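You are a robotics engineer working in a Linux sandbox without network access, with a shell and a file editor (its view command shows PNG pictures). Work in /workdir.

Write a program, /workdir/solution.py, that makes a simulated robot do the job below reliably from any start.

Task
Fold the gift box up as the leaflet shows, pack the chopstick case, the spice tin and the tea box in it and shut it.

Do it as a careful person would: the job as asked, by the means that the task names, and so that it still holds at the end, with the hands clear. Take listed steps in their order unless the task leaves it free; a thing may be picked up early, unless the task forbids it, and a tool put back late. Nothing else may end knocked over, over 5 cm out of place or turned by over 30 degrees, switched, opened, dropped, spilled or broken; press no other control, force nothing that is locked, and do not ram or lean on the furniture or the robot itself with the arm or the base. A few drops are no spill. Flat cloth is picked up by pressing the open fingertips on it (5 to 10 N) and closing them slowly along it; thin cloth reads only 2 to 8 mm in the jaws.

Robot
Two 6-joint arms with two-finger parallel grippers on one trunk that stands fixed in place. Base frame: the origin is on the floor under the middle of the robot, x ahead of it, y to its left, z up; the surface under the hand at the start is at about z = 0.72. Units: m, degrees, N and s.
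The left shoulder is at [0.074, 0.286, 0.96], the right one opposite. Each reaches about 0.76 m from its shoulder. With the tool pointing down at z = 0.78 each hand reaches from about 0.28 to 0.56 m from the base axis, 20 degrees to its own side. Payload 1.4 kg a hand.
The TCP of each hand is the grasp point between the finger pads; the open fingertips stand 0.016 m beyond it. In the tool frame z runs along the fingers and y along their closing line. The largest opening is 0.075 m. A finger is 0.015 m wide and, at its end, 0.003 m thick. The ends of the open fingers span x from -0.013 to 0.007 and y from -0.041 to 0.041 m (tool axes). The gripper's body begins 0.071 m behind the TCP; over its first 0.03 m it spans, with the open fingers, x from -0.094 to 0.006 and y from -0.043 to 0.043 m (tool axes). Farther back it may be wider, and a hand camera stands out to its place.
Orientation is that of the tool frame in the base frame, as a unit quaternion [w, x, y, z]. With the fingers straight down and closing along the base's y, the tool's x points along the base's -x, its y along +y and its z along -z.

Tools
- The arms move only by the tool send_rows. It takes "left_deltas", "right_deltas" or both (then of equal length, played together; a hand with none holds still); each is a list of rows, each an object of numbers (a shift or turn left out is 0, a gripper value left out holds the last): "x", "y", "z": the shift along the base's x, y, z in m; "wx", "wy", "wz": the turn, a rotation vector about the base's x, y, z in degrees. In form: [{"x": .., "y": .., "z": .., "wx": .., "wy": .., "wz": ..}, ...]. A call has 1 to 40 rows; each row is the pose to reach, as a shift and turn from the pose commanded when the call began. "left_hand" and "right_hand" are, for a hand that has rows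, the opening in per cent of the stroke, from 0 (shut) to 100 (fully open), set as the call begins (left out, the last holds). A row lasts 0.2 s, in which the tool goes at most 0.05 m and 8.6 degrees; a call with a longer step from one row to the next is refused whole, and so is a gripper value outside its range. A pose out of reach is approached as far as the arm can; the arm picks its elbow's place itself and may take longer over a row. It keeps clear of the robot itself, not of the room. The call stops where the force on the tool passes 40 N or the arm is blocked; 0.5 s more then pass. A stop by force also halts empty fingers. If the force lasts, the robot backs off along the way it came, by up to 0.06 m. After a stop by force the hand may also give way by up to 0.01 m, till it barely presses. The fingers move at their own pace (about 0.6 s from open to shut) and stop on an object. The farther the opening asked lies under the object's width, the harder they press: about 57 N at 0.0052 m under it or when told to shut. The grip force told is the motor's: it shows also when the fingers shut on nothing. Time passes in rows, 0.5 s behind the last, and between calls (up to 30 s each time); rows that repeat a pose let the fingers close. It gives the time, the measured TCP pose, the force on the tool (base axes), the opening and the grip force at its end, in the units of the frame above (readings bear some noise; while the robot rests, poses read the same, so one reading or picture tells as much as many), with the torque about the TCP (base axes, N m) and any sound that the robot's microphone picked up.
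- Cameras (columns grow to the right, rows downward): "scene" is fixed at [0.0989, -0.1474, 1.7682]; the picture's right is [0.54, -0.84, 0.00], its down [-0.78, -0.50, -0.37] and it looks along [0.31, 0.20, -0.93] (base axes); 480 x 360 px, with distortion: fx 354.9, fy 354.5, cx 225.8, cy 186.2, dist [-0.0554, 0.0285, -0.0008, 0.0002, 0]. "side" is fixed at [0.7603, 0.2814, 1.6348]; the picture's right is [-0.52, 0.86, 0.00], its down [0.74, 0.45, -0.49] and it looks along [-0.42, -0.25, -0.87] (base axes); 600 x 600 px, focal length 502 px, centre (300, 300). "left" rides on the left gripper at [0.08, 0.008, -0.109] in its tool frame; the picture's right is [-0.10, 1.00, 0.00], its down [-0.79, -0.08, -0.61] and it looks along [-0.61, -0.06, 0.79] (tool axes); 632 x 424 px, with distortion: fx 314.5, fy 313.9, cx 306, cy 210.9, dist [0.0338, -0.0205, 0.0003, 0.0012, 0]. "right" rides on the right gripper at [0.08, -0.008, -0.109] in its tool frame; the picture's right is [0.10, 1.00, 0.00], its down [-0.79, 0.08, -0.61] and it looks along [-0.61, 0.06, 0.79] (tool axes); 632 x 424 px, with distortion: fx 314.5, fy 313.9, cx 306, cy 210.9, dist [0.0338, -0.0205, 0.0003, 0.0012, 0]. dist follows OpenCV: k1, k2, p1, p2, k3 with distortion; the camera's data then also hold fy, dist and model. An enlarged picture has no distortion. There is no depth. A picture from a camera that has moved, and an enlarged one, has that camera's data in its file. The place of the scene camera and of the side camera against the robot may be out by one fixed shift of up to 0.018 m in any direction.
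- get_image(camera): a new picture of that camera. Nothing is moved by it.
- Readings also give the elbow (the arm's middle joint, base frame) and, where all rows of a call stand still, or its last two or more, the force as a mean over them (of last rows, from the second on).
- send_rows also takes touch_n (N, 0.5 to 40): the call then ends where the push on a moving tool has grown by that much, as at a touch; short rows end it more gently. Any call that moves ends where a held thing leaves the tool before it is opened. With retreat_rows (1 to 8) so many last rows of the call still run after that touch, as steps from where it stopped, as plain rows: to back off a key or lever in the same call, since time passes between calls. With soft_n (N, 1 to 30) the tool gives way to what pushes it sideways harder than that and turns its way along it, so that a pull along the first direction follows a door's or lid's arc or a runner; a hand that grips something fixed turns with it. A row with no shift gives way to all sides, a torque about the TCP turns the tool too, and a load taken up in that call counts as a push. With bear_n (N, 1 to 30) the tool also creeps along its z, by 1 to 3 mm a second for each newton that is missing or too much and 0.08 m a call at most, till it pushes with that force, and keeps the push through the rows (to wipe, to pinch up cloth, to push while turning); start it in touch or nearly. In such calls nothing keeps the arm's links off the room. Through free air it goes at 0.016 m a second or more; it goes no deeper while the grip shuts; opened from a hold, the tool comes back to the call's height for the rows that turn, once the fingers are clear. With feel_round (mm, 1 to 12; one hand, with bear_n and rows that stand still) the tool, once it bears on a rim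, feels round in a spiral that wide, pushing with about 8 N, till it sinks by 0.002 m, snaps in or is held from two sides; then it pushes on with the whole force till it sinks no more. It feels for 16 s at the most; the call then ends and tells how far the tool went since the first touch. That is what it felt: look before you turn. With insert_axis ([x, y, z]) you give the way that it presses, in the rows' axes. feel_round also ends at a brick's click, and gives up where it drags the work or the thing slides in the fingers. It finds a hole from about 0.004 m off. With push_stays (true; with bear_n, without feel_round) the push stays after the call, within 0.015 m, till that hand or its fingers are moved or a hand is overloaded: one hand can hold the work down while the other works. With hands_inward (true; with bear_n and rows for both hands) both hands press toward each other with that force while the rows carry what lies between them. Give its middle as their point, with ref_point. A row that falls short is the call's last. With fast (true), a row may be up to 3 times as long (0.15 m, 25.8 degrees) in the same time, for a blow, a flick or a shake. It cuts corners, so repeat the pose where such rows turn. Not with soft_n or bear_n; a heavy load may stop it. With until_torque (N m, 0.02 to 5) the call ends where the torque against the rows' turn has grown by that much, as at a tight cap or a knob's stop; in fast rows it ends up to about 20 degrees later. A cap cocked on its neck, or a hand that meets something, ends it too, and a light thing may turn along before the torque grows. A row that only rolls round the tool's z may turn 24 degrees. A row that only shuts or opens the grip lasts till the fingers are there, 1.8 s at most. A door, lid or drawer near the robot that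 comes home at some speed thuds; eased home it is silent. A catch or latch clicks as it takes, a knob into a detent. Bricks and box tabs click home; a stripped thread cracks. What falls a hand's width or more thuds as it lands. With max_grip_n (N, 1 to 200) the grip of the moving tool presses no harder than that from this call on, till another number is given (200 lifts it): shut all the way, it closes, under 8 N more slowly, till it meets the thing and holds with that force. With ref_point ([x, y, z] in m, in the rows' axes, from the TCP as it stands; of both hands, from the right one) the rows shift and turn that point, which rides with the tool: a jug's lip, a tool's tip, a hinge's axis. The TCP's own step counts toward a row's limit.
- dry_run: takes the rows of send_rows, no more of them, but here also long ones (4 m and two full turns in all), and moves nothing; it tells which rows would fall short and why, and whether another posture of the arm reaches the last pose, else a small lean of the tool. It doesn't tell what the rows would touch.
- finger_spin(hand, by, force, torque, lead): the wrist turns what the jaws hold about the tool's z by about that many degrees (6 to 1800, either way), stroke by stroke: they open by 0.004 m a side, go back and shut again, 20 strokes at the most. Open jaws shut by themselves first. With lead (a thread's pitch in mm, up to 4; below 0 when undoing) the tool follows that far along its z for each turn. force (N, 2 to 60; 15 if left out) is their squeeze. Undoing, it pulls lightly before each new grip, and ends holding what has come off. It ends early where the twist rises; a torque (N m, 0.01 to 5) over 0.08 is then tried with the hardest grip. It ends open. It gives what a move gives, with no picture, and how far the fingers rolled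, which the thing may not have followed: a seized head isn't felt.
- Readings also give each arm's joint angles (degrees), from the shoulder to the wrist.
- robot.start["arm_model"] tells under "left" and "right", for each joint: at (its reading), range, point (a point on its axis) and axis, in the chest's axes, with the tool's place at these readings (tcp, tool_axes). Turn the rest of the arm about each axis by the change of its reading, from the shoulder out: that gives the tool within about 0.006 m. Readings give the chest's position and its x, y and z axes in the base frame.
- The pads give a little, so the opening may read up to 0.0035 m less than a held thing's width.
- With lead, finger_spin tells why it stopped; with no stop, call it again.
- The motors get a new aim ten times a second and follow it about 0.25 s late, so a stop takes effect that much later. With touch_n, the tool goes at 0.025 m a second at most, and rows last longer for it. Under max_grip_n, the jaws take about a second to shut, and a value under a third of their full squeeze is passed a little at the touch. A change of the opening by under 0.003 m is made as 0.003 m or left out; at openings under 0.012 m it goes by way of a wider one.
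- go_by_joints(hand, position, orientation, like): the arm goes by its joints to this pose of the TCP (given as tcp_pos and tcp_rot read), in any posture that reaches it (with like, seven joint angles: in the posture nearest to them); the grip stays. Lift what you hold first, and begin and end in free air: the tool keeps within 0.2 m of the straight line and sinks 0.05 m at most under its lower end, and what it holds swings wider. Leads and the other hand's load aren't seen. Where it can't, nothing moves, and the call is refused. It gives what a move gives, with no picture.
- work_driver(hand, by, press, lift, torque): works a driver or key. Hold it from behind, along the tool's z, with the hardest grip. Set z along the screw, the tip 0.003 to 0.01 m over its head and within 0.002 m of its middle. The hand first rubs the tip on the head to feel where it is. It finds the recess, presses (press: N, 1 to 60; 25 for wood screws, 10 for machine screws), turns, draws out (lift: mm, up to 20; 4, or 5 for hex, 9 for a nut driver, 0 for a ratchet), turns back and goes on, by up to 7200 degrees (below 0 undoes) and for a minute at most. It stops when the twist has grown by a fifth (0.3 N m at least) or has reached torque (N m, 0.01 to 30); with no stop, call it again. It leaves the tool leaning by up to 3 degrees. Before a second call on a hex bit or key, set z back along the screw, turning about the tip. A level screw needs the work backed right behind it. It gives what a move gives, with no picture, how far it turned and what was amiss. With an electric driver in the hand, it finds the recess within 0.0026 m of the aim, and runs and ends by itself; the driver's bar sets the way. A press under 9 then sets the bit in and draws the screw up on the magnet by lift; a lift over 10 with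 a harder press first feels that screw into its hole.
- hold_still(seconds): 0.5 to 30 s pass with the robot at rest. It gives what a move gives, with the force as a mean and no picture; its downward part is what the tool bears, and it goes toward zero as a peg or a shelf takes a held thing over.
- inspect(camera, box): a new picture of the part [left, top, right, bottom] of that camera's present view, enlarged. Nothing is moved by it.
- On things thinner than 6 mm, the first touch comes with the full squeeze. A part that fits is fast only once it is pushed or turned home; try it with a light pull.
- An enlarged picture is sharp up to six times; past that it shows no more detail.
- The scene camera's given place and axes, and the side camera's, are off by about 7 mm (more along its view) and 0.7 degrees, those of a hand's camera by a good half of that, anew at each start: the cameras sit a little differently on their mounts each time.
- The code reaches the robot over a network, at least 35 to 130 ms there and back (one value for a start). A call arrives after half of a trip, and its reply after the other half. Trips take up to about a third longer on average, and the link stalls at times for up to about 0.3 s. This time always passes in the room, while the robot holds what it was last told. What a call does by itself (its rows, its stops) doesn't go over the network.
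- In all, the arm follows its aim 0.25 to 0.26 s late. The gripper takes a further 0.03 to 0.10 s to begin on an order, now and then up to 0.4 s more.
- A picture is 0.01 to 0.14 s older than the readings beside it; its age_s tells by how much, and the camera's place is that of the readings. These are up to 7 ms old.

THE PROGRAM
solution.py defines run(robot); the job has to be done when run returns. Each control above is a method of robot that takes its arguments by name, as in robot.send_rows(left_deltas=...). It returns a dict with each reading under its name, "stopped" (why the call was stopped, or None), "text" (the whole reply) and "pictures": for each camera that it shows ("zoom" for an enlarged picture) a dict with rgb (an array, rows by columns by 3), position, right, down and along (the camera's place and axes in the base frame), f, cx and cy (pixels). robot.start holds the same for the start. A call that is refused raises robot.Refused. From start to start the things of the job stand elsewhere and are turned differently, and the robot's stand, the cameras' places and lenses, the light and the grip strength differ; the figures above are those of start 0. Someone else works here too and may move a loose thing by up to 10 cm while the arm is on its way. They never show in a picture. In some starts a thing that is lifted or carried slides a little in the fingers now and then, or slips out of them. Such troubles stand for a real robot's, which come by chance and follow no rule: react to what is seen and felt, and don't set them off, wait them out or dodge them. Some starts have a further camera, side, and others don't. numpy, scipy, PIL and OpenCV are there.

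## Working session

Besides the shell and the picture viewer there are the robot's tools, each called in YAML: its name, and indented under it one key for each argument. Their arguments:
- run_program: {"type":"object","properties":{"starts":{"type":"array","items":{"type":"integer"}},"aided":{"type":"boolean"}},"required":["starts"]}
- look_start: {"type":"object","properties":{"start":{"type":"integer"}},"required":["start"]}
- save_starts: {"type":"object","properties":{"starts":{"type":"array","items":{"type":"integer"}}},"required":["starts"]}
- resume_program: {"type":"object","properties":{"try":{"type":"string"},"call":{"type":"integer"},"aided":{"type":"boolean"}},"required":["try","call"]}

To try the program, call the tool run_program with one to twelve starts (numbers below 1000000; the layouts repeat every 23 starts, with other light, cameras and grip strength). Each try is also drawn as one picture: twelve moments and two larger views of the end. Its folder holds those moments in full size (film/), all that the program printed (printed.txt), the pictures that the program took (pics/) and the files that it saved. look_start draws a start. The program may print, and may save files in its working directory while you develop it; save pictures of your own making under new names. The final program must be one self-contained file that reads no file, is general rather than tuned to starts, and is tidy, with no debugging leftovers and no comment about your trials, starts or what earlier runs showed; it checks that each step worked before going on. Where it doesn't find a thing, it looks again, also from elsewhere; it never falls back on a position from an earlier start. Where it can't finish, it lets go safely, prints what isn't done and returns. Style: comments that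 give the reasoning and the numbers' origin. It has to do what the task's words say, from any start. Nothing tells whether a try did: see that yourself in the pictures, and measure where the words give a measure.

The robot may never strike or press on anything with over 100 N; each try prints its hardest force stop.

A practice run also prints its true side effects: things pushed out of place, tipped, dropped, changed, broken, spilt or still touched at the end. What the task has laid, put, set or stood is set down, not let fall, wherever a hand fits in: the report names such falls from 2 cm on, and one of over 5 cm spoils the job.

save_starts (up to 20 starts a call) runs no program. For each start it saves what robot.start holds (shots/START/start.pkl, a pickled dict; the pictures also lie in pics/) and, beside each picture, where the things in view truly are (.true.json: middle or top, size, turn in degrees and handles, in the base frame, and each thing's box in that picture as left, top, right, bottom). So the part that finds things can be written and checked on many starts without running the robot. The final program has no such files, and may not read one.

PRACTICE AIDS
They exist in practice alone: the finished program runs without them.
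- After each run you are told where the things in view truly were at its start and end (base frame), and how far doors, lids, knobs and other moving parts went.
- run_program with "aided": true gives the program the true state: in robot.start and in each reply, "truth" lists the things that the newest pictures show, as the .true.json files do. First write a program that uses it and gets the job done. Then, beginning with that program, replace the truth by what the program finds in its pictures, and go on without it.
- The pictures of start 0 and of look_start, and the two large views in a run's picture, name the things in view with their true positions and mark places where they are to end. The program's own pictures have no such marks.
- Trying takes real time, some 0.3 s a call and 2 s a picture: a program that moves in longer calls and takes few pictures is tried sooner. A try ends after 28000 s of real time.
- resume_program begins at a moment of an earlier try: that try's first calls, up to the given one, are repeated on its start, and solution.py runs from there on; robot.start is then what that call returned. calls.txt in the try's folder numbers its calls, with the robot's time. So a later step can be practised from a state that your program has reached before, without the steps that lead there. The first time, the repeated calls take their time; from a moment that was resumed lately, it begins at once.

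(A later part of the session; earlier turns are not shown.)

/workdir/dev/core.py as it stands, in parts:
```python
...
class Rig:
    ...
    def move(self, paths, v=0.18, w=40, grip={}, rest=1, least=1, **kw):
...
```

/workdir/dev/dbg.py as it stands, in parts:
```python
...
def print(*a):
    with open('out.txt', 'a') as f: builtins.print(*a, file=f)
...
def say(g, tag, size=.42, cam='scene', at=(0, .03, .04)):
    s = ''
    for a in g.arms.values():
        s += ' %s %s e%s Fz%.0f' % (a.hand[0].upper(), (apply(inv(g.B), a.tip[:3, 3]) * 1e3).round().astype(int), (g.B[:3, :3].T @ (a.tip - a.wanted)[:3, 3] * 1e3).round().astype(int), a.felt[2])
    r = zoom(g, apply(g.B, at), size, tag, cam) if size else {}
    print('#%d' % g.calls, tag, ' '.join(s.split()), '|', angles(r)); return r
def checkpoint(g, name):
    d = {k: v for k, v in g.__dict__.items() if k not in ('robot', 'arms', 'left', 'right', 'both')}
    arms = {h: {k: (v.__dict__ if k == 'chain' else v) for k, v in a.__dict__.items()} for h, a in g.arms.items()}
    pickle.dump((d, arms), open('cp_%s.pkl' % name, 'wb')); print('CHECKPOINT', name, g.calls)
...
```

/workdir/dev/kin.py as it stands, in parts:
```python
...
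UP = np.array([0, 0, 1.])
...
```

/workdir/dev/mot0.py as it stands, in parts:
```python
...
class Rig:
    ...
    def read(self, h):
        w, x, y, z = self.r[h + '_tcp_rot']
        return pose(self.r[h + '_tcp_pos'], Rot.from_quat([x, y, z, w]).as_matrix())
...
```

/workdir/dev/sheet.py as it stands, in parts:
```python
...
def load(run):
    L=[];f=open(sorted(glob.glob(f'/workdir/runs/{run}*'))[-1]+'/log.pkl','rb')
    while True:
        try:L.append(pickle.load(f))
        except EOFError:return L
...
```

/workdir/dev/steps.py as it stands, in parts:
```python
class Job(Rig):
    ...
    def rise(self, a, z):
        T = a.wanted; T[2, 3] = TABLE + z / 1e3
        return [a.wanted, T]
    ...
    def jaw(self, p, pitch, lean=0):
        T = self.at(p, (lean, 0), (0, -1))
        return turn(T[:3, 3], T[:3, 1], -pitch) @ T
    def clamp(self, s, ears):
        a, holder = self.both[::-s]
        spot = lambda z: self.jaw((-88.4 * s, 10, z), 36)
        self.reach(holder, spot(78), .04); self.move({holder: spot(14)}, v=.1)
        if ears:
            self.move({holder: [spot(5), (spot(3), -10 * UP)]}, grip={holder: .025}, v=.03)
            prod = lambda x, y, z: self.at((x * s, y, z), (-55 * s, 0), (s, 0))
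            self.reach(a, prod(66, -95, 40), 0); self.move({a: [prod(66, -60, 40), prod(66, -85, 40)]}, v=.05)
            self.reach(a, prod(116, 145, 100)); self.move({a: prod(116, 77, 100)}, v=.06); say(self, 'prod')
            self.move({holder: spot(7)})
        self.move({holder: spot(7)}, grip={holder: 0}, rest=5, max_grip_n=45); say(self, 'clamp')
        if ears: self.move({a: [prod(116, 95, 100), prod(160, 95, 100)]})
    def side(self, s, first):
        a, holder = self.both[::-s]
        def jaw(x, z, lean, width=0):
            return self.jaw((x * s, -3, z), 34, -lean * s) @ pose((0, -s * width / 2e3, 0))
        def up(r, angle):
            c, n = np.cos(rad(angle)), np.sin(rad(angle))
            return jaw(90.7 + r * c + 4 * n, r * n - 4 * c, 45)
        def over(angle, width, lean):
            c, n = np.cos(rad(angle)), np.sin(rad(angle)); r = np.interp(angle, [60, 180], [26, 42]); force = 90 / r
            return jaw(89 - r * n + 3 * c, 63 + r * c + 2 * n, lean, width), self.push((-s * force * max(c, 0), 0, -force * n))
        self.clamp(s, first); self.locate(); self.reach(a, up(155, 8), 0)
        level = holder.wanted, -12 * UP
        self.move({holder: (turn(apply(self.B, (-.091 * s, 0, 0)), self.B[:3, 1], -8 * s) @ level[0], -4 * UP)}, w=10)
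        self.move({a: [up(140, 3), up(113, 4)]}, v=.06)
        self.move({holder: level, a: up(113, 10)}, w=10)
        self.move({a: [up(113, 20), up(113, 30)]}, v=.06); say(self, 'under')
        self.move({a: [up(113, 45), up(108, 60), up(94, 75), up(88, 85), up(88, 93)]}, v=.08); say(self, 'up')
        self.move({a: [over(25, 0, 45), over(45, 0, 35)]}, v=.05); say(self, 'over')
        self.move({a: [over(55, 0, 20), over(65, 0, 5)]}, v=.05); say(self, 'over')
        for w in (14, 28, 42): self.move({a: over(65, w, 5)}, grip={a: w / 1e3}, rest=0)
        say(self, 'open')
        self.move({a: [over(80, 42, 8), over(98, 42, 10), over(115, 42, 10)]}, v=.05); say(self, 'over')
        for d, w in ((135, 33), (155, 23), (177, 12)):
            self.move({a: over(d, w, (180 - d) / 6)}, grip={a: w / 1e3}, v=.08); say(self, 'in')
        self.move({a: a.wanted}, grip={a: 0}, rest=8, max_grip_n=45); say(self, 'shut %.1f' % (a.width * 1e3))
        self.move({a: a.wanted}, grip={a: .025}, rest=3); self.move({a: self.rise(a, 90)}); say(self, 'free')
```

```bash
cd /workdir; dev/last 4 1600; cat dev/sheet.py; cat dev/vis0.py
```

```text
053_start4
#176 prod L [-88 8 4] e[ 0 -2 1] Fz18 R [118 78 98] e[ 2 1 -2] Fz-2 | bw=91 fw=87 lbe=88 lfe=88 rbe=86 rlw=2 | box 394 -5 -90 tilt 0
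#179 clamp L [-88 10 8] e[0 0 1] Fz0 R [118 79 98] e[ 2 2 -2] Fz-2 | bw=91 fw=87 lbe=89 lfe=89 rbe=86 rlw=2 | box 395 -6 -89 tilt 0
#181 locate bw=91 fw=87 lbe=89 lfe=89 rbe=86 rlw=2 | box 396 -6 -89 tilt 0
#187 under L [-91 12 8] e[-1 2 1] Fz16 R [194 0 53] e[4 4 0] Fz-3 | bw=92 fw=88 lbe=89 lfe=89 riw=12 row=19 rwt=12 | box 397 -6 -89 tilt 0
#189 up L [-91 11 7] e[-1 1 0] Fz15 R [94 -2 88] e[4 1 0] Fz2 | lbe=89 lfe=89 low=1 rbe=89 rfe=89 riw=7 rlw=-2 row=87 rwt=8 | box 397 -6 -89 tilt 0
#191 over L [-91 11 7] e[-1 2 0] Fz15 R [71 -4 84] e[-1 -1 1] Fz-3 | lbe=89 lfe=89 low=1 rbe=90 rfe=90 riw=18 rlw=-5 row=90 rwt=33 | box 397 -6 -89 tilt 0
#193 over L [-91 11 7] e[-1 2 0] Fz16 R [63 -4 74] e[-3 -1 -2] Fz2 | fw=88 lbe=89 lfe=89 low=1 rbe=90 rfe=90 riw=33 rlw=-5 row=90 rwt=45 | box 397 -6 -89 tilt 0
#197 open L [-91 11 7] e[-1 2 0] Fz15 R [76 -7 73] e[-11 -3 -1] Fz-1 | lbe=89 lfe=89 low=2 rbe=90 rfe=90 riw=34 rlw=-4 row=90 rwt=45 | box 397 -6 -89 tilt 0
#199 over L [-91 11 7] e[-1 2 0] Fz19 R [72 -3 48] e[-6 0 1] Fz5 | fw=88 lbe=90 lfe=90 rbe=92 rfe=92 riw=74 rlw=-2 row=90 rwt=41 | box 397 -6 -89 tilt 0
#201 in L [-91 11 7] e[-1 2 0] Fz18 R [75 -1 39] e[-2 2 2] Fz4 | fw=88 lbe=90 lfe=90 rbe=94 rfe=93 riw=95 row=90 rwt=43 | box 397 -6 -89 tilt 0
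#203 in L [-91 11 7] e[-1 2 0] Fz18 R [79 -1 30] e[-2 3 2] Fz4 | fw=88 lbe=90 lfe=90 rbe=95 rfe=94 riw=111 row=90 rwt=44 | box 397 -6 -89 tilt 0
#205 in L [-91 11 7] e[-1 2 0] Fz16 R [85 0 25] e[-5 3 3] Fz3 | fw=88 lbe=90 lfe=90 rbe=91 rfe=90 riw=127 row=90 rwt=46 | box 397 -6 -89 tilt 0
#207 shut 5.3 L [-91 11 7] e[-1 2 0] Fz17 R [87 1 25] e[-3 4 4] Fz1 | fw=88 lbe=90 lfe=89 rbe=90 rfe=90 riw=128 row=90 rwt=51 | box 397 -7 -89 tilt 0
#210 free L [-91 12 7] e[-1 2 0] Fz16 R [89 0 97] e[-1 4 7] Fz-1 | lbe=90 lfe=89 rbe=89 rfe=88 riw=72 rlw=-2 row=52 rwt=25 | box 398 -7 -89 tilt 0
CHECKPOINT side 210
import sys,pickle,glob,numpy as np,cv2
from PIL import Image
# sheet.py run [cols width] [filter: call numbers a-b, or tags]
def load(run):
    L=[];f=open(sorted(glob.glob(f'/workdir/runs/{run}*'))[-1]+'/log.pkl','rb')
    while True:
        try:L.append(pickle.load(f))
        except EOFError:return L
if __name__=='__main__':
    L=load(sys.argv[1]);cols=int(sys.argv[2]);W=int(sys.argv[3]);F=sys.argv[4:]
    def ok(l):
        for f in F:
            if f.replace('-','').isdigit():
                a=f.split('-')
                if int(a[0])<=l['n']<=int(a[-1]):return True
            elif l['tag'].startswith(f):return True
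        return not F
    ims=[];L=[l for l in L if ok(l)];H=int(W*max(l['pic']['rgb'].shape[0]/l['pic']['rgb'].shape[1] for l in L))
    for l in L:
        im=l['pic']['rgb'];im=cv2.resize(im,(W,int(W*im.shape[0]/im.shape[1])),interpolation=cv2.INTER_AREA);im=(255*(im/255)**.7).astype('u1')
        o=np.zeros((H,W,3),'u1');o[:len(im)]=im[:H];cv2.putText(o,'%d %s'%(l['n'],l['tag']),(3,16),0,.55,(255,255,0),2);ims.append(o)
    ims+=[0*ims[0]]*(-len(ims)%cols)
    Image.fromarray(np.vstack([np.hstack(ims[i:i+cols]) for i in range(0,len(ims),cols)])).save('/workdir/dev/t.png')

from scipy import ndimage
HALF = [(0, -107), (5, -108.2), (9, -111.7), (11, -117.6), (88.4, -117.6), (88.4, -115.8), (116, -114), (140, -100.3), (140, -63), (137, -58.7), (88.4, -58.5), (88.4, -56), (152.7, -56.6), (152.7, -53.7),
        (157.6, -53.7), (218, -50.5), (218, 50.5), (157.6, 53.7), (152.7, 53.7), (152.7, 56.6), (88.4, 56), (88.4, 58.5), (137, 58.7), (140, 63), (140, 100.3), (116, 114), (88.4, 115.8), (88.4, 117.9), (82.6, 117.9),
        (82.6, 119.5), (95, 122.3), (102.8, 126.4), (109.6, 131.5), (117.5, 139.4), (124.6, 148.3), (131, 157), (136, 166), (136, 203), (82.6, 222), (82.6, 227.6), (78.6, 227.6), (78.6, 261), (76.9, 269.3), (72.2, 276.4), (65, 281.1), (56.6, 282.8), (0, 282.8)]
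OUTLINE = np.array(HALF + [(-x, y) for x, y in HALF[-2:0:-1]]) / 1e3
def outline_samples(step=0.004):
    P = []; N = []
    for a, b in zip(OUTLINE, np.roll(OUTLINE, -1, 0)):
        L = np.linalg.norm(b - a); t = (b - a) / L
        if L < 0.005: continue
        n = max(1, int(L / step))
        for i in range(n):
            p = a + t * L * (i + .5) / n
            if abs(p[0]) < .143 and .05 < abs(p[1]) < .062: continue
            P.append([*p, 0.0016]); N.append([t[1], -t[0], 0])
    return np.array(P), np.array(N)
class View:
    def __init__(self, pic):
        self.rgb = pic['rgb']; self.h, self.w = self.rgb.shape[:2]
        U, _, V = np.linalg.svd(np.column_stack([pic['right'], pic['down'], pic['along']]))
        self.T = pose(pic['position'], U @ V)
        self.f = np.array([pic['f'], pic.get('fy', pic['f'])]); self.c = np.array([pic['cx'], pic['cy']]) - 0.5
        self.dist = np.asarray(pic.get('dist', np.zeros(5)), float)
        im = cv2.GaussianBlur(self.rgb.astype('f4'), (0, 0), 0.8)
        self.blue = (im[..., 2] - im[..., 0]) / (im[..., 2] + im[..., 0] + 8)
        self.red = im[..., 0] - 0.5 * im[..., 2]
    def project(self, P, T=None):
        X = apply(inv(self.T if T is None else T), P); z = np.maximum(X[..., 2], 1e-3)
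        x = X[..., 0] / z; y = X[..., 1] / z; r = np.minimum(x * x + y * y, 2); k1, k2, p1, p2, _ = self.dist
        k = 1 + k1 * r + k2 * r * r
        return np.stack([x * k + 2 * p1 * x * y + p2 * (r + 2 * x * x), y * k + p1 * (r + 2 * y * y) + 2 * p2 * x * y], -1) * self.f + self.c
    def rays(self, uv):
        K = np.array([[self.f[0], 0, self.c[0]], [0, self.f[1], self.c[1]], [0, 0, 1]])
        n = cv2.undistortPoints(np.asarray(uv, float).reshape(-1, 1, 2), K, self.dist).reshape(-1, 2)
        return np.c_[n, np.ones(len(n))]
    def at(self, im, uv, fill=0):
        return ndimage.map_coordinates(im, [uv[..., 1], uv[..., 0]], order=1, cval=fill)
    def find_edges(self, uv, n, reach):
        s = np.arange(-reach - 3, reach + 3.1, 0.5); line = uv[:, None] + s[None, :, None] * n[:, None]
        b = self.at(self.blue, line); r = self.at(self.red, line)
        ok = (b[:, :-12] > 0.08) & (b[:, 12:] < -0.15)
        g = r[:, 7:-5] - r[:, 5:-7]; s = s[6:-6]
        score = g * ok * (1 - 0.5 * (s / reach) ** 2)
        i = np.clip(score.argmax(1), 1, len(s) - 2); k = np.arange(len(i))
        a, m, c = g[k, i - 1], g[k, i], g[k, i + 1]
        return s[i] + 0.5 * np.clip((a - c) / np.minimum(2 * (a - 2 * m + c), -1e-6), -1, 1), score.max(1) > 1
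def fit_flat(v, T, reaches=(50, 40, 25, 15, 8, 4, 3, 3)):
    """T: camera in box frame"""
    P0, N = outline_samples()
    for reach in reaches:
        P = P0.copy(); P[:, 2] = np.where(((T[:3, 3] - P) * N).sum(1) > 0, 0.0008, .0016)
        uv = v.project(P, T); t = v.project(P + np.cross([0, 0, 1], N) * 1e-3, T) - uv
        n = t[:, ::-1] * [1, -1] / (np.linalg.norm(t, axis=1)[:, None] + 1e-9)
        n *= np.sign((n * (v.project(P + N * 1e-3, T) - uv)).sum(1))[:, None]
        d, ok = v.find_edges(uv, n, reach)
        step = lambda x: T @ pose(x[:3], rotm(x[3:]))
        J = np.stack([((v.project(P, step(e * 1e-5)) - uv) * n).sum(1) / 1e-5 for e in np.eye(6)], 1)
        x = np.zeros(6); sg = max(reach / 4, 0.7)
        for _ in range(8):
            w = ok / (1 + ((d - J @ x) / sg) ** 2) ** (1 if reach > 20 else 2) / sg ** 2
            H = J.T @ (J * w[:, None]) + np.diag([1 / .005 ** 2] * 3 + [1 / .03 ** 2] * 3)
            x = np.linalg.solve(H, J.T @ (w * d))
        T = step(x)
    res = d - J @ x
    return T, res, ok, np.linalg.inv(H), (v.project(P + N * 1e-3, T) - v.project(P, T)), n
def find_tip(wood, uv, side):
    """apex of the finger's silhouette near pixel uv; wood: float image, >0 on wood"""
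    u, v = int(uv[0]), int(uv[1]); k = 4
    w = cv2.resize(wood[v - 40:v + 50, u - 45:u + 45], None, fx=k, fy=k, interpolation=cv2.INTER_CUBIC)
    m = cv2.morphologyEx((w < 0).astype('u1'), cv2.MORPH_OPEN, cv2.getStructuringElement(cv2.MORPH_ELLIPSE, (13, 13)))
    n, lab = cv2.connectedComponents(m)
    c = np.bincount(lab[-1], minlength=2); c[0] = 0
    y, x = np.nonzero(lab == max(1, c.argmax()))
    if len(y) == 0 or y.min() < 20: return None
    top = y < y.min() + 2 * k
    width = (y == y.min() + 15 * k).sum() / k
    if not 11 < width < 21: return None
    return np.array([u - 45 + (x[top].mean() + .5) / k - .5, v - 40 + y.min() / k - .5])
def woodness(v):
    im = cv2.GaussianBlur(v.rgb.astype('f4'), (0, 0), 0.7); d = im[..., 0] - im[..., 2]
    near = cv2.GaussianBlur(cv2.dilate(d, np.ones((15, 15))), (0, 0), 2)
    return d - np.maximum(0.4 * near, 15)
```

View /workdir/dev/t.png

```text
read_image /workdir/dev/t.png failed: ret.returncode=1, ret.stderr=b'convert: the picture is 6400x4772 pixels; each side may be at most 4096\n'
```

```bash
cd /workdir; python3 dev/sheet.py 053 4 400; ls runs/053_start4 runs/053_start4/film; python3 - <<'E'
import pickle,sys
sys.path.insert(0,'dev')
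from sheet import load
L=load('053')
for t in L[6]['truth']: print(t)
E
```

```text
runs/053_start4:
calls.txt
cp_side.pkl
film
film.png
log.pkl
out.txt
pics
printed.txt
solution.py

runs/053_start4/film:
00_295s.png
01_295s.png
02_313s.png
03_313s.png
04_313s.png
05_330s.png
06_330s.png
07_348s.png
08_348s.png
09_348s.png
10_357s.png
11_357s.png
{'name': 'gift box', 'centre': [0.397, -0.006, 0.721], 'size': [0.181, 0.112, 0.002], 'yaw': -89.0, 'tilt': 0, 'foot_top_z': [0.72, 0.722]}
{'name': 'chopstick case', 'centre': [0.431, 0.337, 0.728], 'size': [0.13, 0.028, 0.017], 'yaw': 170.0, 'tilt': 0, 'foot_top_z': [0.72, 0.737]}
{'name': 'gift box inside', 'top': [0.401, -0.006, 0.722], 'size': [0.142, 0.086], 'yaw': -89.0}
{'name': 'spice tin', 'centre': [0.288, -0.252, 0.729], 'size': [0.07, 0.044, 0.018], 'yaw': 9.0, 'tilt': 0, 'foot_top_z': [0.72, 0.738]}
{'name': 'tea box', 'centre': [0.377, -0.259, 0.729], 'size': [0.08, 0.046, 0.018], 'yaw': 79.0, 'tilt': 0, 'foot_top_z': [0.72, 0.738]}
{'name': 'gift box right inner wall', 'centre': [0.398, -0.064, 0.792], 'handles': [[0.398, -0.041, 0.797]], 'moves': 'turns', 'axis': [-1.0, -0.01, 0.0], 'pivot': [0.398, -0.094, 0.786], 'now': 33.4, 'shut_open': [90.0, 0.0]}
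{'name': 'gift box left back ear', 'centre': [0.427, 0.083, 0.749], 'handles': [[0.408, 0.083, 0.745]], 'moves': 'turns', 'axis': [-0.03, 0.0, 1.0], 'pivot': [0.451, 0.083, 0.752], 'now': 89.3, 'shut_open': [90.0, 0.0]}
{'name': 'gift box left front ear', 'centre': [0.364, 0.082, 0.751], 'handles': [[0.384, 0.082, 0.748]], 'moves': 'turns', 'axis': [0.03, 0.0, -1.0], 'pivot': [0.339, 0.081, 0.752], 'now': 89.2, 'shut_open': [90.0, 0.0]}
{'name': 'gift box right wall top', 'centre': [0.398, -0.095, 0.785], 'moves': 'turns', 'axis': [-1.0, -0.01, 0.0], 'pivot': [0.398, -0.097, 0.783], 'now': 45.3, 'shut_open': [90.0, 0.0]}
{'name': 'gift box left outer wall', 'centre': [0.396, 0.116, 0.722], 'moves': 'turns', 'axis': [1.0, 0.01, 0.0], 'pivot': [0.396, 0.084, 0.721], 'now': 1.3, 'shut_open': [90.0, 0.0]}
{'name': 'gift box right outer wall', 'centre': [0.398, -0.097, 0.752], 'moves': 'turns', 'axis': [-1.0, -0.01, 0.0], 'pivot': [0.398, -0.097, 0.721], 'now': 90.1, 'shut_open': [90.0, 0.0]}
{'name': 'gift box right front ear', 'centre': [0.366, -0.095, 0.751], 'handles': [[0.385, -0.095, 0.748]], 'moves': 'turns', 'axis': [-0.03, 0.0, 1.0], 'pivot': [0.341, -0.095, 0.752], 'now': 89.7, 'shut_open': [90.0, 0.0]}
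{'name': 'gift box left wall top', 'centre': [0.396, 0.149, 0.722], 'moves': 'turns', 'axis': [1.0, 0.01, 0.0], 'pivot': [0.396, 0.146, 0.722], 'now': 0.0, 'shut_open': [90.0, 0.0]}
{'name': 'gift box right back ear', 'centre': [0.428, -0.095, 0.749], 'handles': [[0.409, -0.095, 0.745]], 'moves': 'turns', 'axis': [0.03, 0.0, -1.0], 'pivot': [0.453, -0.094, 0.752], 'now': 89.6, 'shut_open': [90.0, 0.0]}
{'name': 'gift box right lid wing', 'centre': [0.463, -0.112, 0.838], 'handles': [[0.466, -0.134, 0.849]], 'moves': 'turns', 'axis': [-0.15, 0.0, -0.99], 'pivot': [0.46, -0.088, 0.836], 'now': -4.6, 'shut_open': [90.0, 0.0]}
{'name': 'gift box front wall', 'centre': [0.34, -0.007, 0.752], 'moves': 'turns', 'axis': [-0.01, 1.0, 0.0], 'pivot': [0.341, -0.007, 0.721], 'now': 88.1, 'shut_open': [90.0, 0.0]}
```

View /workdir/dev/t.png

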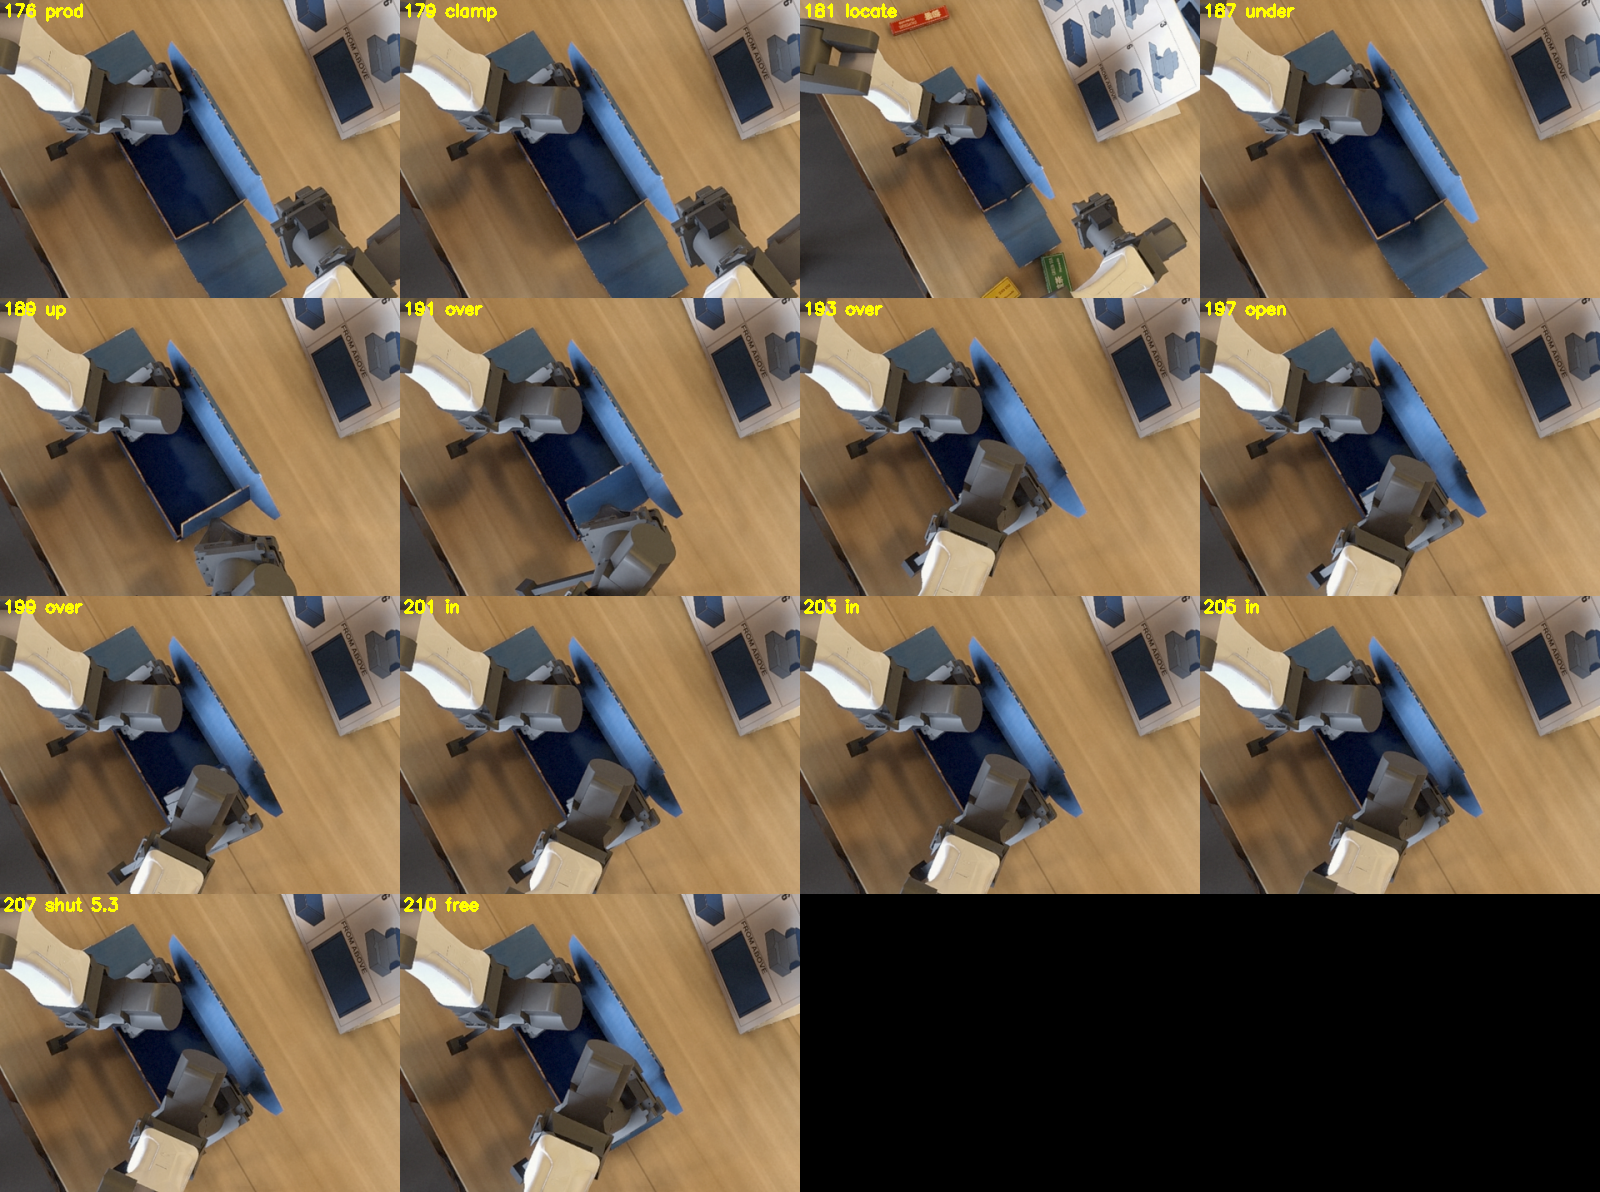

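```bash
cd /workdir; for r in 045 046 047 048 050 051 052; do echo == $r; grep -E "up|over|open| in |shut|free|press" runs/${r}_start4/out.txt | sed -E 's/ L \[[^]]*\] e\[[^]]*\] Fz-?[0-9]+//; s/ \| box.*//; s/l[bf]e=[0-9]+ //g; s/low=[0-9-]+ //' | cut -c1-130; done; grep -n "def side" -A40 runs/048_start4/solution.py | head -50
```

```text
== 045
#180 up R [34 -9 1] e[ 3 -3 -3] Fz19 | bw=79 fw=87 liw=37 llw=5 lwt=8 rbe=86 rfe=88
#182 over R [34 -9 1] e[ 3 -3 -3] Fz19 | bw=79 fw=87 liw=62 lwt=15 rbe=86 rfe=88
#187 open R [34 -9 1] e[ 3 -3 -3] Fz18 | bw=79 fw=87 liw=76 lwt=10 rbe=86 rfe=88
#189 over R [34 -9 1] e[ 3 -3 -3] Fz20 | bw=79 fw=87 liw=105 lwt=6 rbe=86 rfe=88
#191 in R [34 -9 1] e[ 3 -3 -3] Fz19 | bw=80 fw=87 liw=110 lwt=3 rbe=86 rfe=88
#193 in R [34 -9 1] e[ 3 -3 -3] Fz19 | bw=81 fw=87 liw=115 lwt=1 rbe=86 rfe=88
   ! 194 ['stopped in row 2 (left hand): the held thing left the tool; the commanded pose is now the measured one']
#195 in R [33 -7 4] e[ 2 -1 0] Fz6 | bw=81 fw=87 liw=129 lwt=30 rbe=86 rfe=88
#197 in R [33 -7 5] e[ 2 -1 1] Fz4 | bw=81 fw=87 liw=128 lwt=46 rbe=86 rfe=88
#199 shut R [33 -7 5] e[ 2 -1 1] Fz4 | bw=81 fw=87 liw=127 lwt=53 rbe=86 rfe=88
#202 free R [32 -6 5] e[ 1 -1 1] Fz1 | bw=79 fw=87 liw=74 llw=5 lwt=25 rbe=86 rfe=88
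== 046
#181 up R [34 -9 1] e[ 3 -3 -3] Fz19 | bw=79 fw=87 liw=37 llw=5 lwt=8 rbe=86 rfe=88
#183 over R [34 -9 1] e[ 3 -3 -3] Fz18 | bw=79 fw=87 liw=43 lwt=11 rbe=86 rfe=88
#185 over R [34 -9 1] e[ 3 -3 -3] Fz18 | bw=79 fw=87 liw=72 lwt=15 rbe=86 rfe=88
#190 open R [34 -9 1] e[ 3 -3 -3] Fz18 | bw=79 fw=87 liw=102 lwt=13 rbe=86 rfe=88
#192 over R [34 -9 1] e[ 3 -3 -3] Fz18 | bw=83 fw=87 liw=102 lwt=12 rbe=86 rfe=88
#194 in R [34 -8 1] e[ 3 -3 -3] Fz18 | bw=85 fw=87 liw=103 lwt=11 rbe=86 rfe=88
#196 in R [34 -8 1] e[ 3 -3 -3] Fz18 | bw=87 fw=88 liw=104 llw=5 lwt=10 rbe=86 rfe=88
#198 in R [34 -8 1] e[ 3 -3 -3] Fz18 | bw=88 fw=88 liw=104 llw=5 lwt=10 rbe=86 rfe=88
#200 in R [34 -8 1] e[ 3 -3 -3] Fz18 | bw=88 fw=87 liw=104 llw=5 lwt=10 rbe=86 rfe=88
#202 shut R [34 -8 1] e[ 3 -3 -3] Fz19 | bw=92 fw=87 liw=104 llw=5 lwt=10 rbe=86 rfe=88
#205 free R [34 -9 1] e[ 3 -3 -3] Fz20 | bw=79 fw=87 liw=72 llw=5 lwt=5 rbe=86 rfe=88
== 047
#178 up R [33 -8 1] e[ 3 -3 -3] Fz20 | bw=79 fw=87 liw=8 llw=2 lwt=9 rbe=86 rfe=88
#180 over R [33 -8 1] e[ 3 -3 -3] Fz20 | bw=79 fw=87 liw=22 lwt=27 rbe=86 rfe=88
#182 over R [33 -8 1] e[ 3 -3 -3] Fz19 | bw=79 fw=87 liw=22 lwt=47 rbe=86 rfe=88
#187 open R [33 -8 1] e[ 3 -3 -3] Fz20 | bw=79 fw=87 liw=19 lwt=48 rbe=86 rfe=88
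#189 over R [33 -8 1] e[ 3 -3 -3] Fz20 | bw=79 fw=87 liw=58 lwt=62 rbe=86 rfe=88
#191 in R [33 -8 1] e[ 3 -3 -3] Fz20 | bw=79 fw=87 liw=68 lwt=60 rbe=86 rfe=88
#193 in R [33 -8 1] e[ 3 -3 -3] Fz20 | bw=79 fw=87 liw=89 lwt=57 rbe=86 rfe=88
#195 in R [33 -8 1] e[ 2 -3 -3] Fz20 | bw=79 fw=87 liw=105 lwt=54 rbe=86 rfe=88
#197 in R [33 -8 1] e[ 2 -3 -3] Fz20 | bw=80 fw=87 liw=117 lwt=54 rbe=86 rfe=88
#199 shut R [33 -8 1] e[ 2 -3 -3] Fz21 | bw=81 fw=87 liw=123 lwt=57 rbe=86 rfe=88
#202 free R [33 -8 1] e[ 2 -3 -3] Fz20 | bw=79 fw=87 liw=66 llw=2 lwt=33 rbe=86 rfe=88
== 048
#181 up R [ 81 -25 102] e[ 2 -1 -3] Fz2 | rbe=90 rfe=90 riw=6 rlw=-1 row=90 rwt=7
#183 over R [ 57 -26 97] e[-1 -2 0] Fz-2 | bw=85 rbe=90 rfe=90 riw=13 rlw=-2 row=90 rwt=24
#185 over R [ 44 -25 86] e[-5 -1 -1] Fz2 | bw=85 fw=87 rbe=90 rfe=90 riw=12 row=90 rwt=50
#190 open R [ 71 -25 83] e[-6 0 -1] Fz-1 | bw=85 rbe=89 rfe=89 riw=10 rlw=-2 row=89 rwt=53
#192 over R [ 67 -22 46] e[-6 2 5] Fz6 | bw=85 fw=87 rbe=96 rfe=89 riw=28 row=88 rwt=82
   ! 193 ['the right forearm leant on something, up to 4 N']
#194 in R [ 66 -17 40] e[-5 7 6] Fz4 | bw=85 fw=87 rbe=91 rfe=89 riw=43 row=87 rwt=78
   ! 195 ['the right forearm leant on something, up to 5 N']
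#196 in R [ 71 -11 32] e[-4 13 7] Fz3 | bw=85 fw=87 rbe=89 rfe=89 riw=49 row=88 rwt=87
   ! 197 ['the right forearm leant on something, up to 4 N']
#198 in R [ 76 -10 28] e[-6 15 9] Fz4 | bw=85 fw=87 rbe=90 rfe=89 riw=55 row=89 rwt=97
#200 in R [ 80 -10 26] e[-8 14 10] Fz4 | bw=85 fw=87 rbe=89 rfe=90 riw=70 row=89 rwt=96
#202 shut R [ 80 -10 26] e[-9 14 10] Fz4 | bw=85 fw=87 rbe=89 rfe=89 riw=72 row=89 rwt=95
#205 free R [ 89 -24 93] e[0 1 3] Fz-3 | bw=85 rbe=87 rfe=88 riw=38 row=50 rwt=55
== 050
#190 up R [ 82 -1 106] e[2 2 1] Fz3 | rbe=89 rfe=89 riw=11 rlw=-2 row=87 rwt=12
#192 over R [ 55 -4 101] e[-3 -1 4] Fz-3 | lid=-6 rbe=90 rfe=90 riw=20 rlw=-4 row=89 rwt=29
#194 over R [42 -4 87] e[-7 -1 0] Fz1 | fw=87 lid=-7 rbe=90 rfe=90 riw=40 row=90 rwt=31
#199 open R [68 -5 84] e[-9 -2 0] Fz-2 | rbe=90 rfe=90 riw=41 rlw=-4 row=90 rwt=30
#201 over R [66 -3 42] e[-7 0 2] Fz5 | bw=92 fw=87 rbe=90 rfe=90 riw=88 row=90 rwt=26
#203 in R [68 -2 35] e[-3 2 1] Fz4 | bw=92 fw=87 rbe=92 rfe=91 riw=100 row=90 rwt=28
#205 in R [73 0 27] e[-2 3 2] Fz2 | bw=92 fw=87 rbe=94 rfe=92 riw=115 row=90 rwt=30
#207 in R [79 -1 22] e[-2 2 3] Fz3 | bw=92 fw=87 rbe=93 rfe=92 riw=128 row=90 rwt=32
#209 in R [84 0 20] e[-4 3 4] Fz3 | bw=92 fw=87 rbe=90 rfe=90 riw=132 row=90 rwt=40
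#211 shut 5.3 R [86 0 20] e[-2 3 4] Fz3 | bw=91 fw=87 rbe=90 rfe=90 riw=128 row=90 rwt=51
#214 free R [88 -1 94] e[-1 2 4] Fz-3 | rbe=89 rfe=88 riw=73 rlw=-2 row=51 rwt=24
== 051
   ! 222 ['stopped in row 2 (right hand): the held thing left the tool; the commanded pose is now the measured one']
#224 in R [84 -3 26] e[-6 0 3] Fz3 | bw=91 fw=87 rbe=90 rfe=90 riw=132 row=90 rwt=38
CHECKPOINT in 224
#237 free R [90 -1 17] e[-1 4 2] Fz-3 | fw=87 rbe=90 rfe=90 riw=123 row=90 rwt=46
== 052
#189 up R [93 -2 89] e[3 1 1] Fz4 | rbe=89 rfe=89 riw=6 rlw=-2 row=87 rwt=7
#191 over R [71 -4 85] e[-2 -1 2] Fz-2 | rbe=90 rfe=90 riw=17 rlw=-5 row=90 rwt=32
#193 over R [62 -4 75] e[-4 -1 -1] Fz2 | fw=88 rbe=90 rfe=90 riw=33 rlw=-5 row=90 rwt=45
#197 open R [76 -6 73] e[-11 -3 -1] Fz-1 | rbe=90 rfe=90 riw=34 rlw=-4 row=90 rwt=45
#199 over R [72 -4 47] e[-6 0 0] Fz4 | fw=87 rbe=93 rfe=92 riw=74 rlw=-2 row=90 rwt=41
#201 in R [74 -2 38] e[-4 1 1] Fz3 | fw=87 rbe=96 rfe=94 riw=96 row=90 rwt=43
#203 in R [78 -1 31] e[-4 2 3] Fz3 | fw=87 rbe=95 rfe=93 riw=111 row=90 rwt=44
#205 in R [83 0 26] e[-7 3 4] Fz3 | fw=87 rbe=91 rfe=91 riw=125 row=90 rwt=46
#207 shut 5.3 R [86 0 25] e[-4 4 4] Fz2 | fw=87 rbe=90 rfe=90 riw=127 row=90 rwt=52
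#210 free R [87 0 97] e[-3 3 7] Fz-1 | rbe=89 rfe=88 riw=72 rlw=-2 row=51 rwt=26
550:    def side(self, s, first):
551-        a, holder = self.both[::-s]
552-        def jaw(x, z, lean, width=0):
553-            return self.jaw((x * s, -24, z), 8, -lean * s) @ pose((0, -s * width / 2e3, 0))
554-        def up(r, angle):
555-            c, n = np.cos(rad(angle)), np.sin(rad(angle))
556-            return jaw(90.7 + r * c + 4 * n, r * n - 4 * c, 45)
557-        def over(angle, width, lean, force=2, r=47):
558-            c, n = np.cos(rad(angle)), np.sin(rad(angle))
559-            return jaw(89 - r * n + 3 * c, 63 + r * c + 2 * n, lean, width), self.push((-s * force * max(c, 0), 0, -force * n))
560-        self.reach(a, up(155, 8), 0); self.clamp(-s, first); self.locate()
561-        level = holder.wanted, holder.force
562-        self.move({holder: (turn(apply(self.B, (-.091 * s, 0, 0)), self.B[:3, 1], -8 * s) @ level[0], level[1])}, w=10); say(self, 'tilt')
563-        self.move({a: [up(140, 3), up(110, 4)]}, v=.06)
564-        self.move({holder: level, a: up(110, 10)}, w=10)
565-        self.move({a: [up(108, 20), up(106, 30)]}, v=.06); say(self, 'under')
566-        self.move({a: [up(106, d) for d in (45, 60, 75, 90, 98)]}, v=.08); say(self, 'up')
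567-        self.move({a: [over(30, 0, 45), over(45, 0, 35)]}, v=.05); say(self, 'over')
568-        self.move({a: [over(55, 0, 20), over(62, 0, 5)]}, v=.05); say(self, 'over')
569-        for w in (14, 28, 42, 56): self.move({a: over(62, w, 5)}, grip={a: w / 1e3}, rest=0)
570-        say(self, 'open')
571-        self.move({a: [over(80, 56, 8), over(98, 56, 10), over(115, 56, 10)]}, v=.05); say(self, 'over')
572-        for d, w in ((125, 45), (143, 34), (160, 22), (177, 10)):
573-            self.move({a: over(d, w, (180 - d) / 6)}, grip={a: w / 1e3}, v=.08); say(self, 'in')
574-        self.move({a: a.wanted}, grip={a: 0}, rest=5, max_grip_n=25); say(self, 'shut')
575-        self.move({a: a.wanted}, grip={a: .025}, rest=3); self.move({a: self.rise(a, 90)}); say(self, 'free')
576-
577-import builtins, os, time
578-np.set_printoptions(precision=1, suppress=True, linewidth=200)
579-def print(*a):
580-    with open('out.txt', 'a') as f: builtins.print(*a, file=f)
581-LOG = []
582-def keep(g, tag, r):
583-    e = dict(tag=tag, n=g.calls, pic=next(iter(r['pictures'].values())), truth=r.get('truth'), arms={h: dict(tip=a.tip, eye=a.eye(), width=a.width, q=a.q, way=a.way) for h, a in g.arms.items()})
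584-    with open('log.pkl', 'ab') as f: pickle.dump(e, f)
585-def truth(r):
586-    return {t['name'].replace('gift box ', ''): t for t in r.get('truth') or []}
587-def angles(r):
588-    T = truth(r)
589-    s = ' '.join('%s=%.0f' % (''.join(w[0] for w in n.split()) if ' ' in n else n, t['now']) for n, t in sorted(T.items()) if abs(t.get('now', 0)) > 0.5)
590-    b = T.get('gift box')
```

```bash
cd /workdir/dev; sed -i 's/prod(116, 77, 100)}/prod(116, 88, 100)}/; s/prod(116, 95, 100), prod(160, 95, 100)/prod(116, 105, 100), prod(160, 105, 100)/' steps.py; ./b
```

```text
(no output)
```

resume_program:
  try: "049_start4"
  call: 167
  aided: true

```text
start 4: the program ran to its end; ended at 357 s after 43 calls; force stops 0; side effects: gift box left front ear is still touched; gift box left back ear is still touched; picture: runs/054_start4/film.png
truly, at the start (base frame, m): gift box middle [0.332, 0.069, 0.721], turned -90.0 degrees; chopstick case middle [0.431, 0.337, 0.728], turned 170.0 degrees; gift box inside top [0.336, 0.069, 0.722], turned -90.0 degrees; spice tin middle [0.288, -0.252, 0.729], turned 9.0 degrees; tea box middle [0.471, -0.228, 0.729], turned 17.0 degrees; gift box right inner wall middle [0.332, -0.119, 0.721], turned to 0.0 degrees (shut 90.0, open 0.0); gift box right wall top middle [0.332, -0.087, 0.721], turned to 0.0 degrees (shut 90.0, open 0.0); gift box right outer wall middle [0.332, -0.053, 0.721], turned to -0.0 degrees (shut 90.0, open 0.0); gift box left outer wall middle [0.333, 0.191, 0.721], turned to -0.0 degrees (shut 90.0, open 0.0); gift box left back ear middle [0.418, 0.182, 0.721], turned to 0.0 degrees (shut 90.0, open 0.0); gift box back wall middle [0.419, 0.068, 0.721], turned to -0.0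 degrees (shut 90.0, open 0.0); gift box right front ear middle [0.247, -0.044, 0.721], turned to -0.0 degrees (shut 90.0, open 0.0); gift box left wall top middle [0.333, 0.224, 0.721], turned to 0.0 degrees (shut 90.0, open 0.0); gift box right back ear middle [0.417, -0.045, 0.721], turned to 0.0 degrees (shut 90.0, open 0.0); gift box left front ear middle [0.247, 0.182, 0.721], turned to -0.0 degrees (shut 90.0, open 0.0); gift box front wall middle [0.246, 0.069, 0.721], turned to 0.0 degrees (shut 90.0, open 0.0)
truly, at the end (base frame, m): gift box middle [0.397, -0.006, 0.721], turned -91.0 degrees; chopstick case middle [0.431, 0.337, 0.728], turned 170.0 degrees; gift box inside top [0.401, -0.006, 0.722], turned -91.0 degrees; spice tin middle [0.288, -0.252, 0.729], turned 9.0 degrees; tea box middle [0.409, -0.27, 0.729], turned 71.0 degrees; gift box left back ear middle [0.43, 0.081, 0.751], turned to 90.9 degrees (shut 90.0, open 0.0); gift box left front ear middle [0.366, 0.082, 0.751], turned to 91.0 degrees (shut 90.0, open 0.0); gift box left outer wall middle [0.398, 0.116, 0.721], turned to 0.6 degrees (shut 90.0, open 0.0); gift box right inner wall middle [0.396, -0.111, 0.792], turned to 42.9 degrees (shut 90.0, open 0.0); gift box left wall top middle [0.399, 0.149, 0.722], turned to 0.0 degrees (shut 90.0, open 0.0); gift box right wall top middle [0.395, -0.136, 0.771], turned to 50.3 degrees (shut 90.0, open 0.0); gift box right lid wing middle [0.46, -0.113, 0.839], turned to 1.4 degrees (shut 90.0, open 0.0); gift box right front ear middle [0.364, -0.095, 0.751], turned to 88.3 degrees (shut 90.0, open 0.0); gift box right outer wall middle [0.396, -0.117, 0.745], turned to 50.7 degrees (shut 90.0, open 0.0); gift box right back ear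 middle [0.428, -0.096, 0.751], turned to 86.6 degrees (shut 90.0, open 0.0); gift box left inner wall middle [0.399, 0.182, 0.722], turned to 0.0 degrees (shut 90.0, open 0.0)
truly, parts that move: gift box right inner wall turns from 90 (shut) to 0 (open) degrees: 0 at the start, 0 to 81.7 on the way, 42.9 at the end; gift box right wall top turns from 90 (shut) to 0 (open) degrees: 0 at the start, 0 to 97.7 on the way, 50.3 at the end; gift box right outer wall turns from 90 (shut) to 0 (open) degrees: -0 at the start, -0 to 90.4 on the way, 50.7 at the end; gift box left outer wall turns from 90 (shut) to 0 (open) degrees: -0 at the start, -0 to 7.8 on the way, 0.6 at the end; gift box left back ear turns from 90 (shut) to 0 (open) degrees: 0 at the start, 0 to 91.3 on the way, 90.9 at the end; gift box back wall turns from 90 (shut) to 0 (open) degrees: -0 at the start, -0 to 88.4 on the way, 88.4 at the end; gift box right front ear turns from 90 (shut) to 0 (open) degrees: -0 at the start, -0 to 90.1 on the way, 88.3 at the end; gift box left wall top turns from 90 (shut) to 0 (open) degrees: 0 at the start, 0 to 0 on the way, 0 at the end
```

```bash
cd /workdir; dev/last | sed -E 's/ \| box.*//'
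```

```text
054_start4
#176 prod L [-88 9 4] e[ 1 -1 1] Fz16 R [118 89 98] e[ 2 1 -2] Fz-2 | bw=87 fw=87 lbe=88 lfe=88 lid=-6 rbe=86 rlw=1
#179 clamp L [-87 10 8] e[1 0 1] Fz0 R [118 89 98] e[ 2 1 -2] Fz-2 | bw=87 fw=87 lbe=90 lfe=90 lid=-6 rbe=86 rlw=1
#181 locate bw=87 fw=87 lbe=90 lfe=90 lid=-6 rbe=86 rlw=1
#187 under L [-92 13 7] e[-1 2 0] Fz15 R [192 -2 52] e[ 2 1 -1] Fz-4 | bw=88 fw=89 lbe=89 lfe=89 low=1 rfe=88 riw=9 row=23 rwt=9
#189 up L [-92 13 7] e[-1 2 0] Fz15 R [92 -2 88] e[2 1 0] Fz2 | lbe=89 lfe=89 low=1 rbe=90 rfe=90 riw=4 rlw=1 row=90 rwt=5
#191 over L [-92 13 7] e[-1 2 0] Fz14 R [ 70 -10 81] e[-3 -7 -1] Fz-3 | lbe=91 lfe=91 low=1 rbe=90 rfe=90 riw=12 rlw=1 row=90 rwt=40
#193 over L [-92 14 7] e[-1 3 0] Fz15 R [60 -8 72] e[-6 -5 -4] Fz2 | fw=89 lbe=91 lfe=91 low=1 rbe=89 rfe=89 riw=11 rlw=1 row=89 rwt=71
#197 open L [-92 13 7] e[-1 3 0] Fz14 R [79 -8 71] e[-8 -5 -3] Fz-0 | lbe=91 lfe=92 low=1 rbe=89 rfe=89 riw=9 rlw=1 row=85 rwt=75
#199 over L [-92 13 6] e[-1 2 -1] Fz15 R [74 -5 47] e[-4 -1 0] Fz3 | fw=89 lbe=91 lfe=92 low=1 rbe=89 rfe=89 riw=57 row=84 rwt=64
#201 in L [-92 13 6] e[-1 2 -1] Fz15 R [75 -5 35] e[-3 -2 -2] Fz2 | fw=89 lbe=91 lfe=92 low=1 rbe=89 rfe=89 riw=60 row=88 rwt=81
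#203 in L [-92 13 6] e[-1 2 -1] Fz16 R [78 -5 27] e[-3 -2 -1] Fz2 | fw=89 lbe=91 lfe=92 low=1 rbe=89 rfe=90 riw=63 row=89 rwt=93
#205 in L [-92 13 6] e[-1 2 -1] Fz14 R [81 -4 24] e[-9 0 3] Fz2 | fw=89 lbe=91 lfe=91 low=1 rbe=90 rfe=90 riw=68 row=89 rwt=98
#207 shut 13.9 L [-92 14 7] e[-1 3 0] Fz14 R [81 -3 24] e[-9 0 3] Fz4 | fw=89 lbe=91 lfe=91 low=1 rbe=90 rfe=90 riw=82 row=90 rwt=86
#210 free L [-92 14 6] e[-1 3 -1] Fz14 R [88 0 96] e[-2 3 6] Fz-2 | lbe=91 lfe=91 low=1 rbe=87 rfe=88 riw=43 rlw=1 row=51 rwt=50
CHECKPOINT side 210
```

```bash
cd /workdir/dev; python3 - <<'E'
s=open('steps.py').read()
a=s.index("        for d, w in ((135, 33), (155, 23), (177, 12)):")
s=s[:a]+'''        for d, w in ((135, 33), (155, 23)):
            self.move({a: over(d, w, (140 - d) * .9)}, grip={a: w / 1e3}, v=.08); say(self, 'in')
        checkpoint(self, 'in')
        self.move({a: jaw(84, 28, -14)}, grip={a: .013}, v=.03); say(self, 'in %.1f' % (a.width * 1e3))
        self.move({a: jaw(89, 32, -14)}, grip={a: 0}, rest=6, max_grip_n=30); say(self, 'shut %.1f' % (a.width * 1e3))
        self.move({a: (jaw(89, 30, 14), -10 * UP)}, rest=2); say(self, 'roll %.1f' % (a.width * 1e3))
        self.move({a: a.wanted}, grip={a: .025}, rest=3); self.move({a: self.rise(a, 90)}); say(self, 'free')
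'''
open('steps.py','w').write(s)
E
./b
```

```text
(no output)
```

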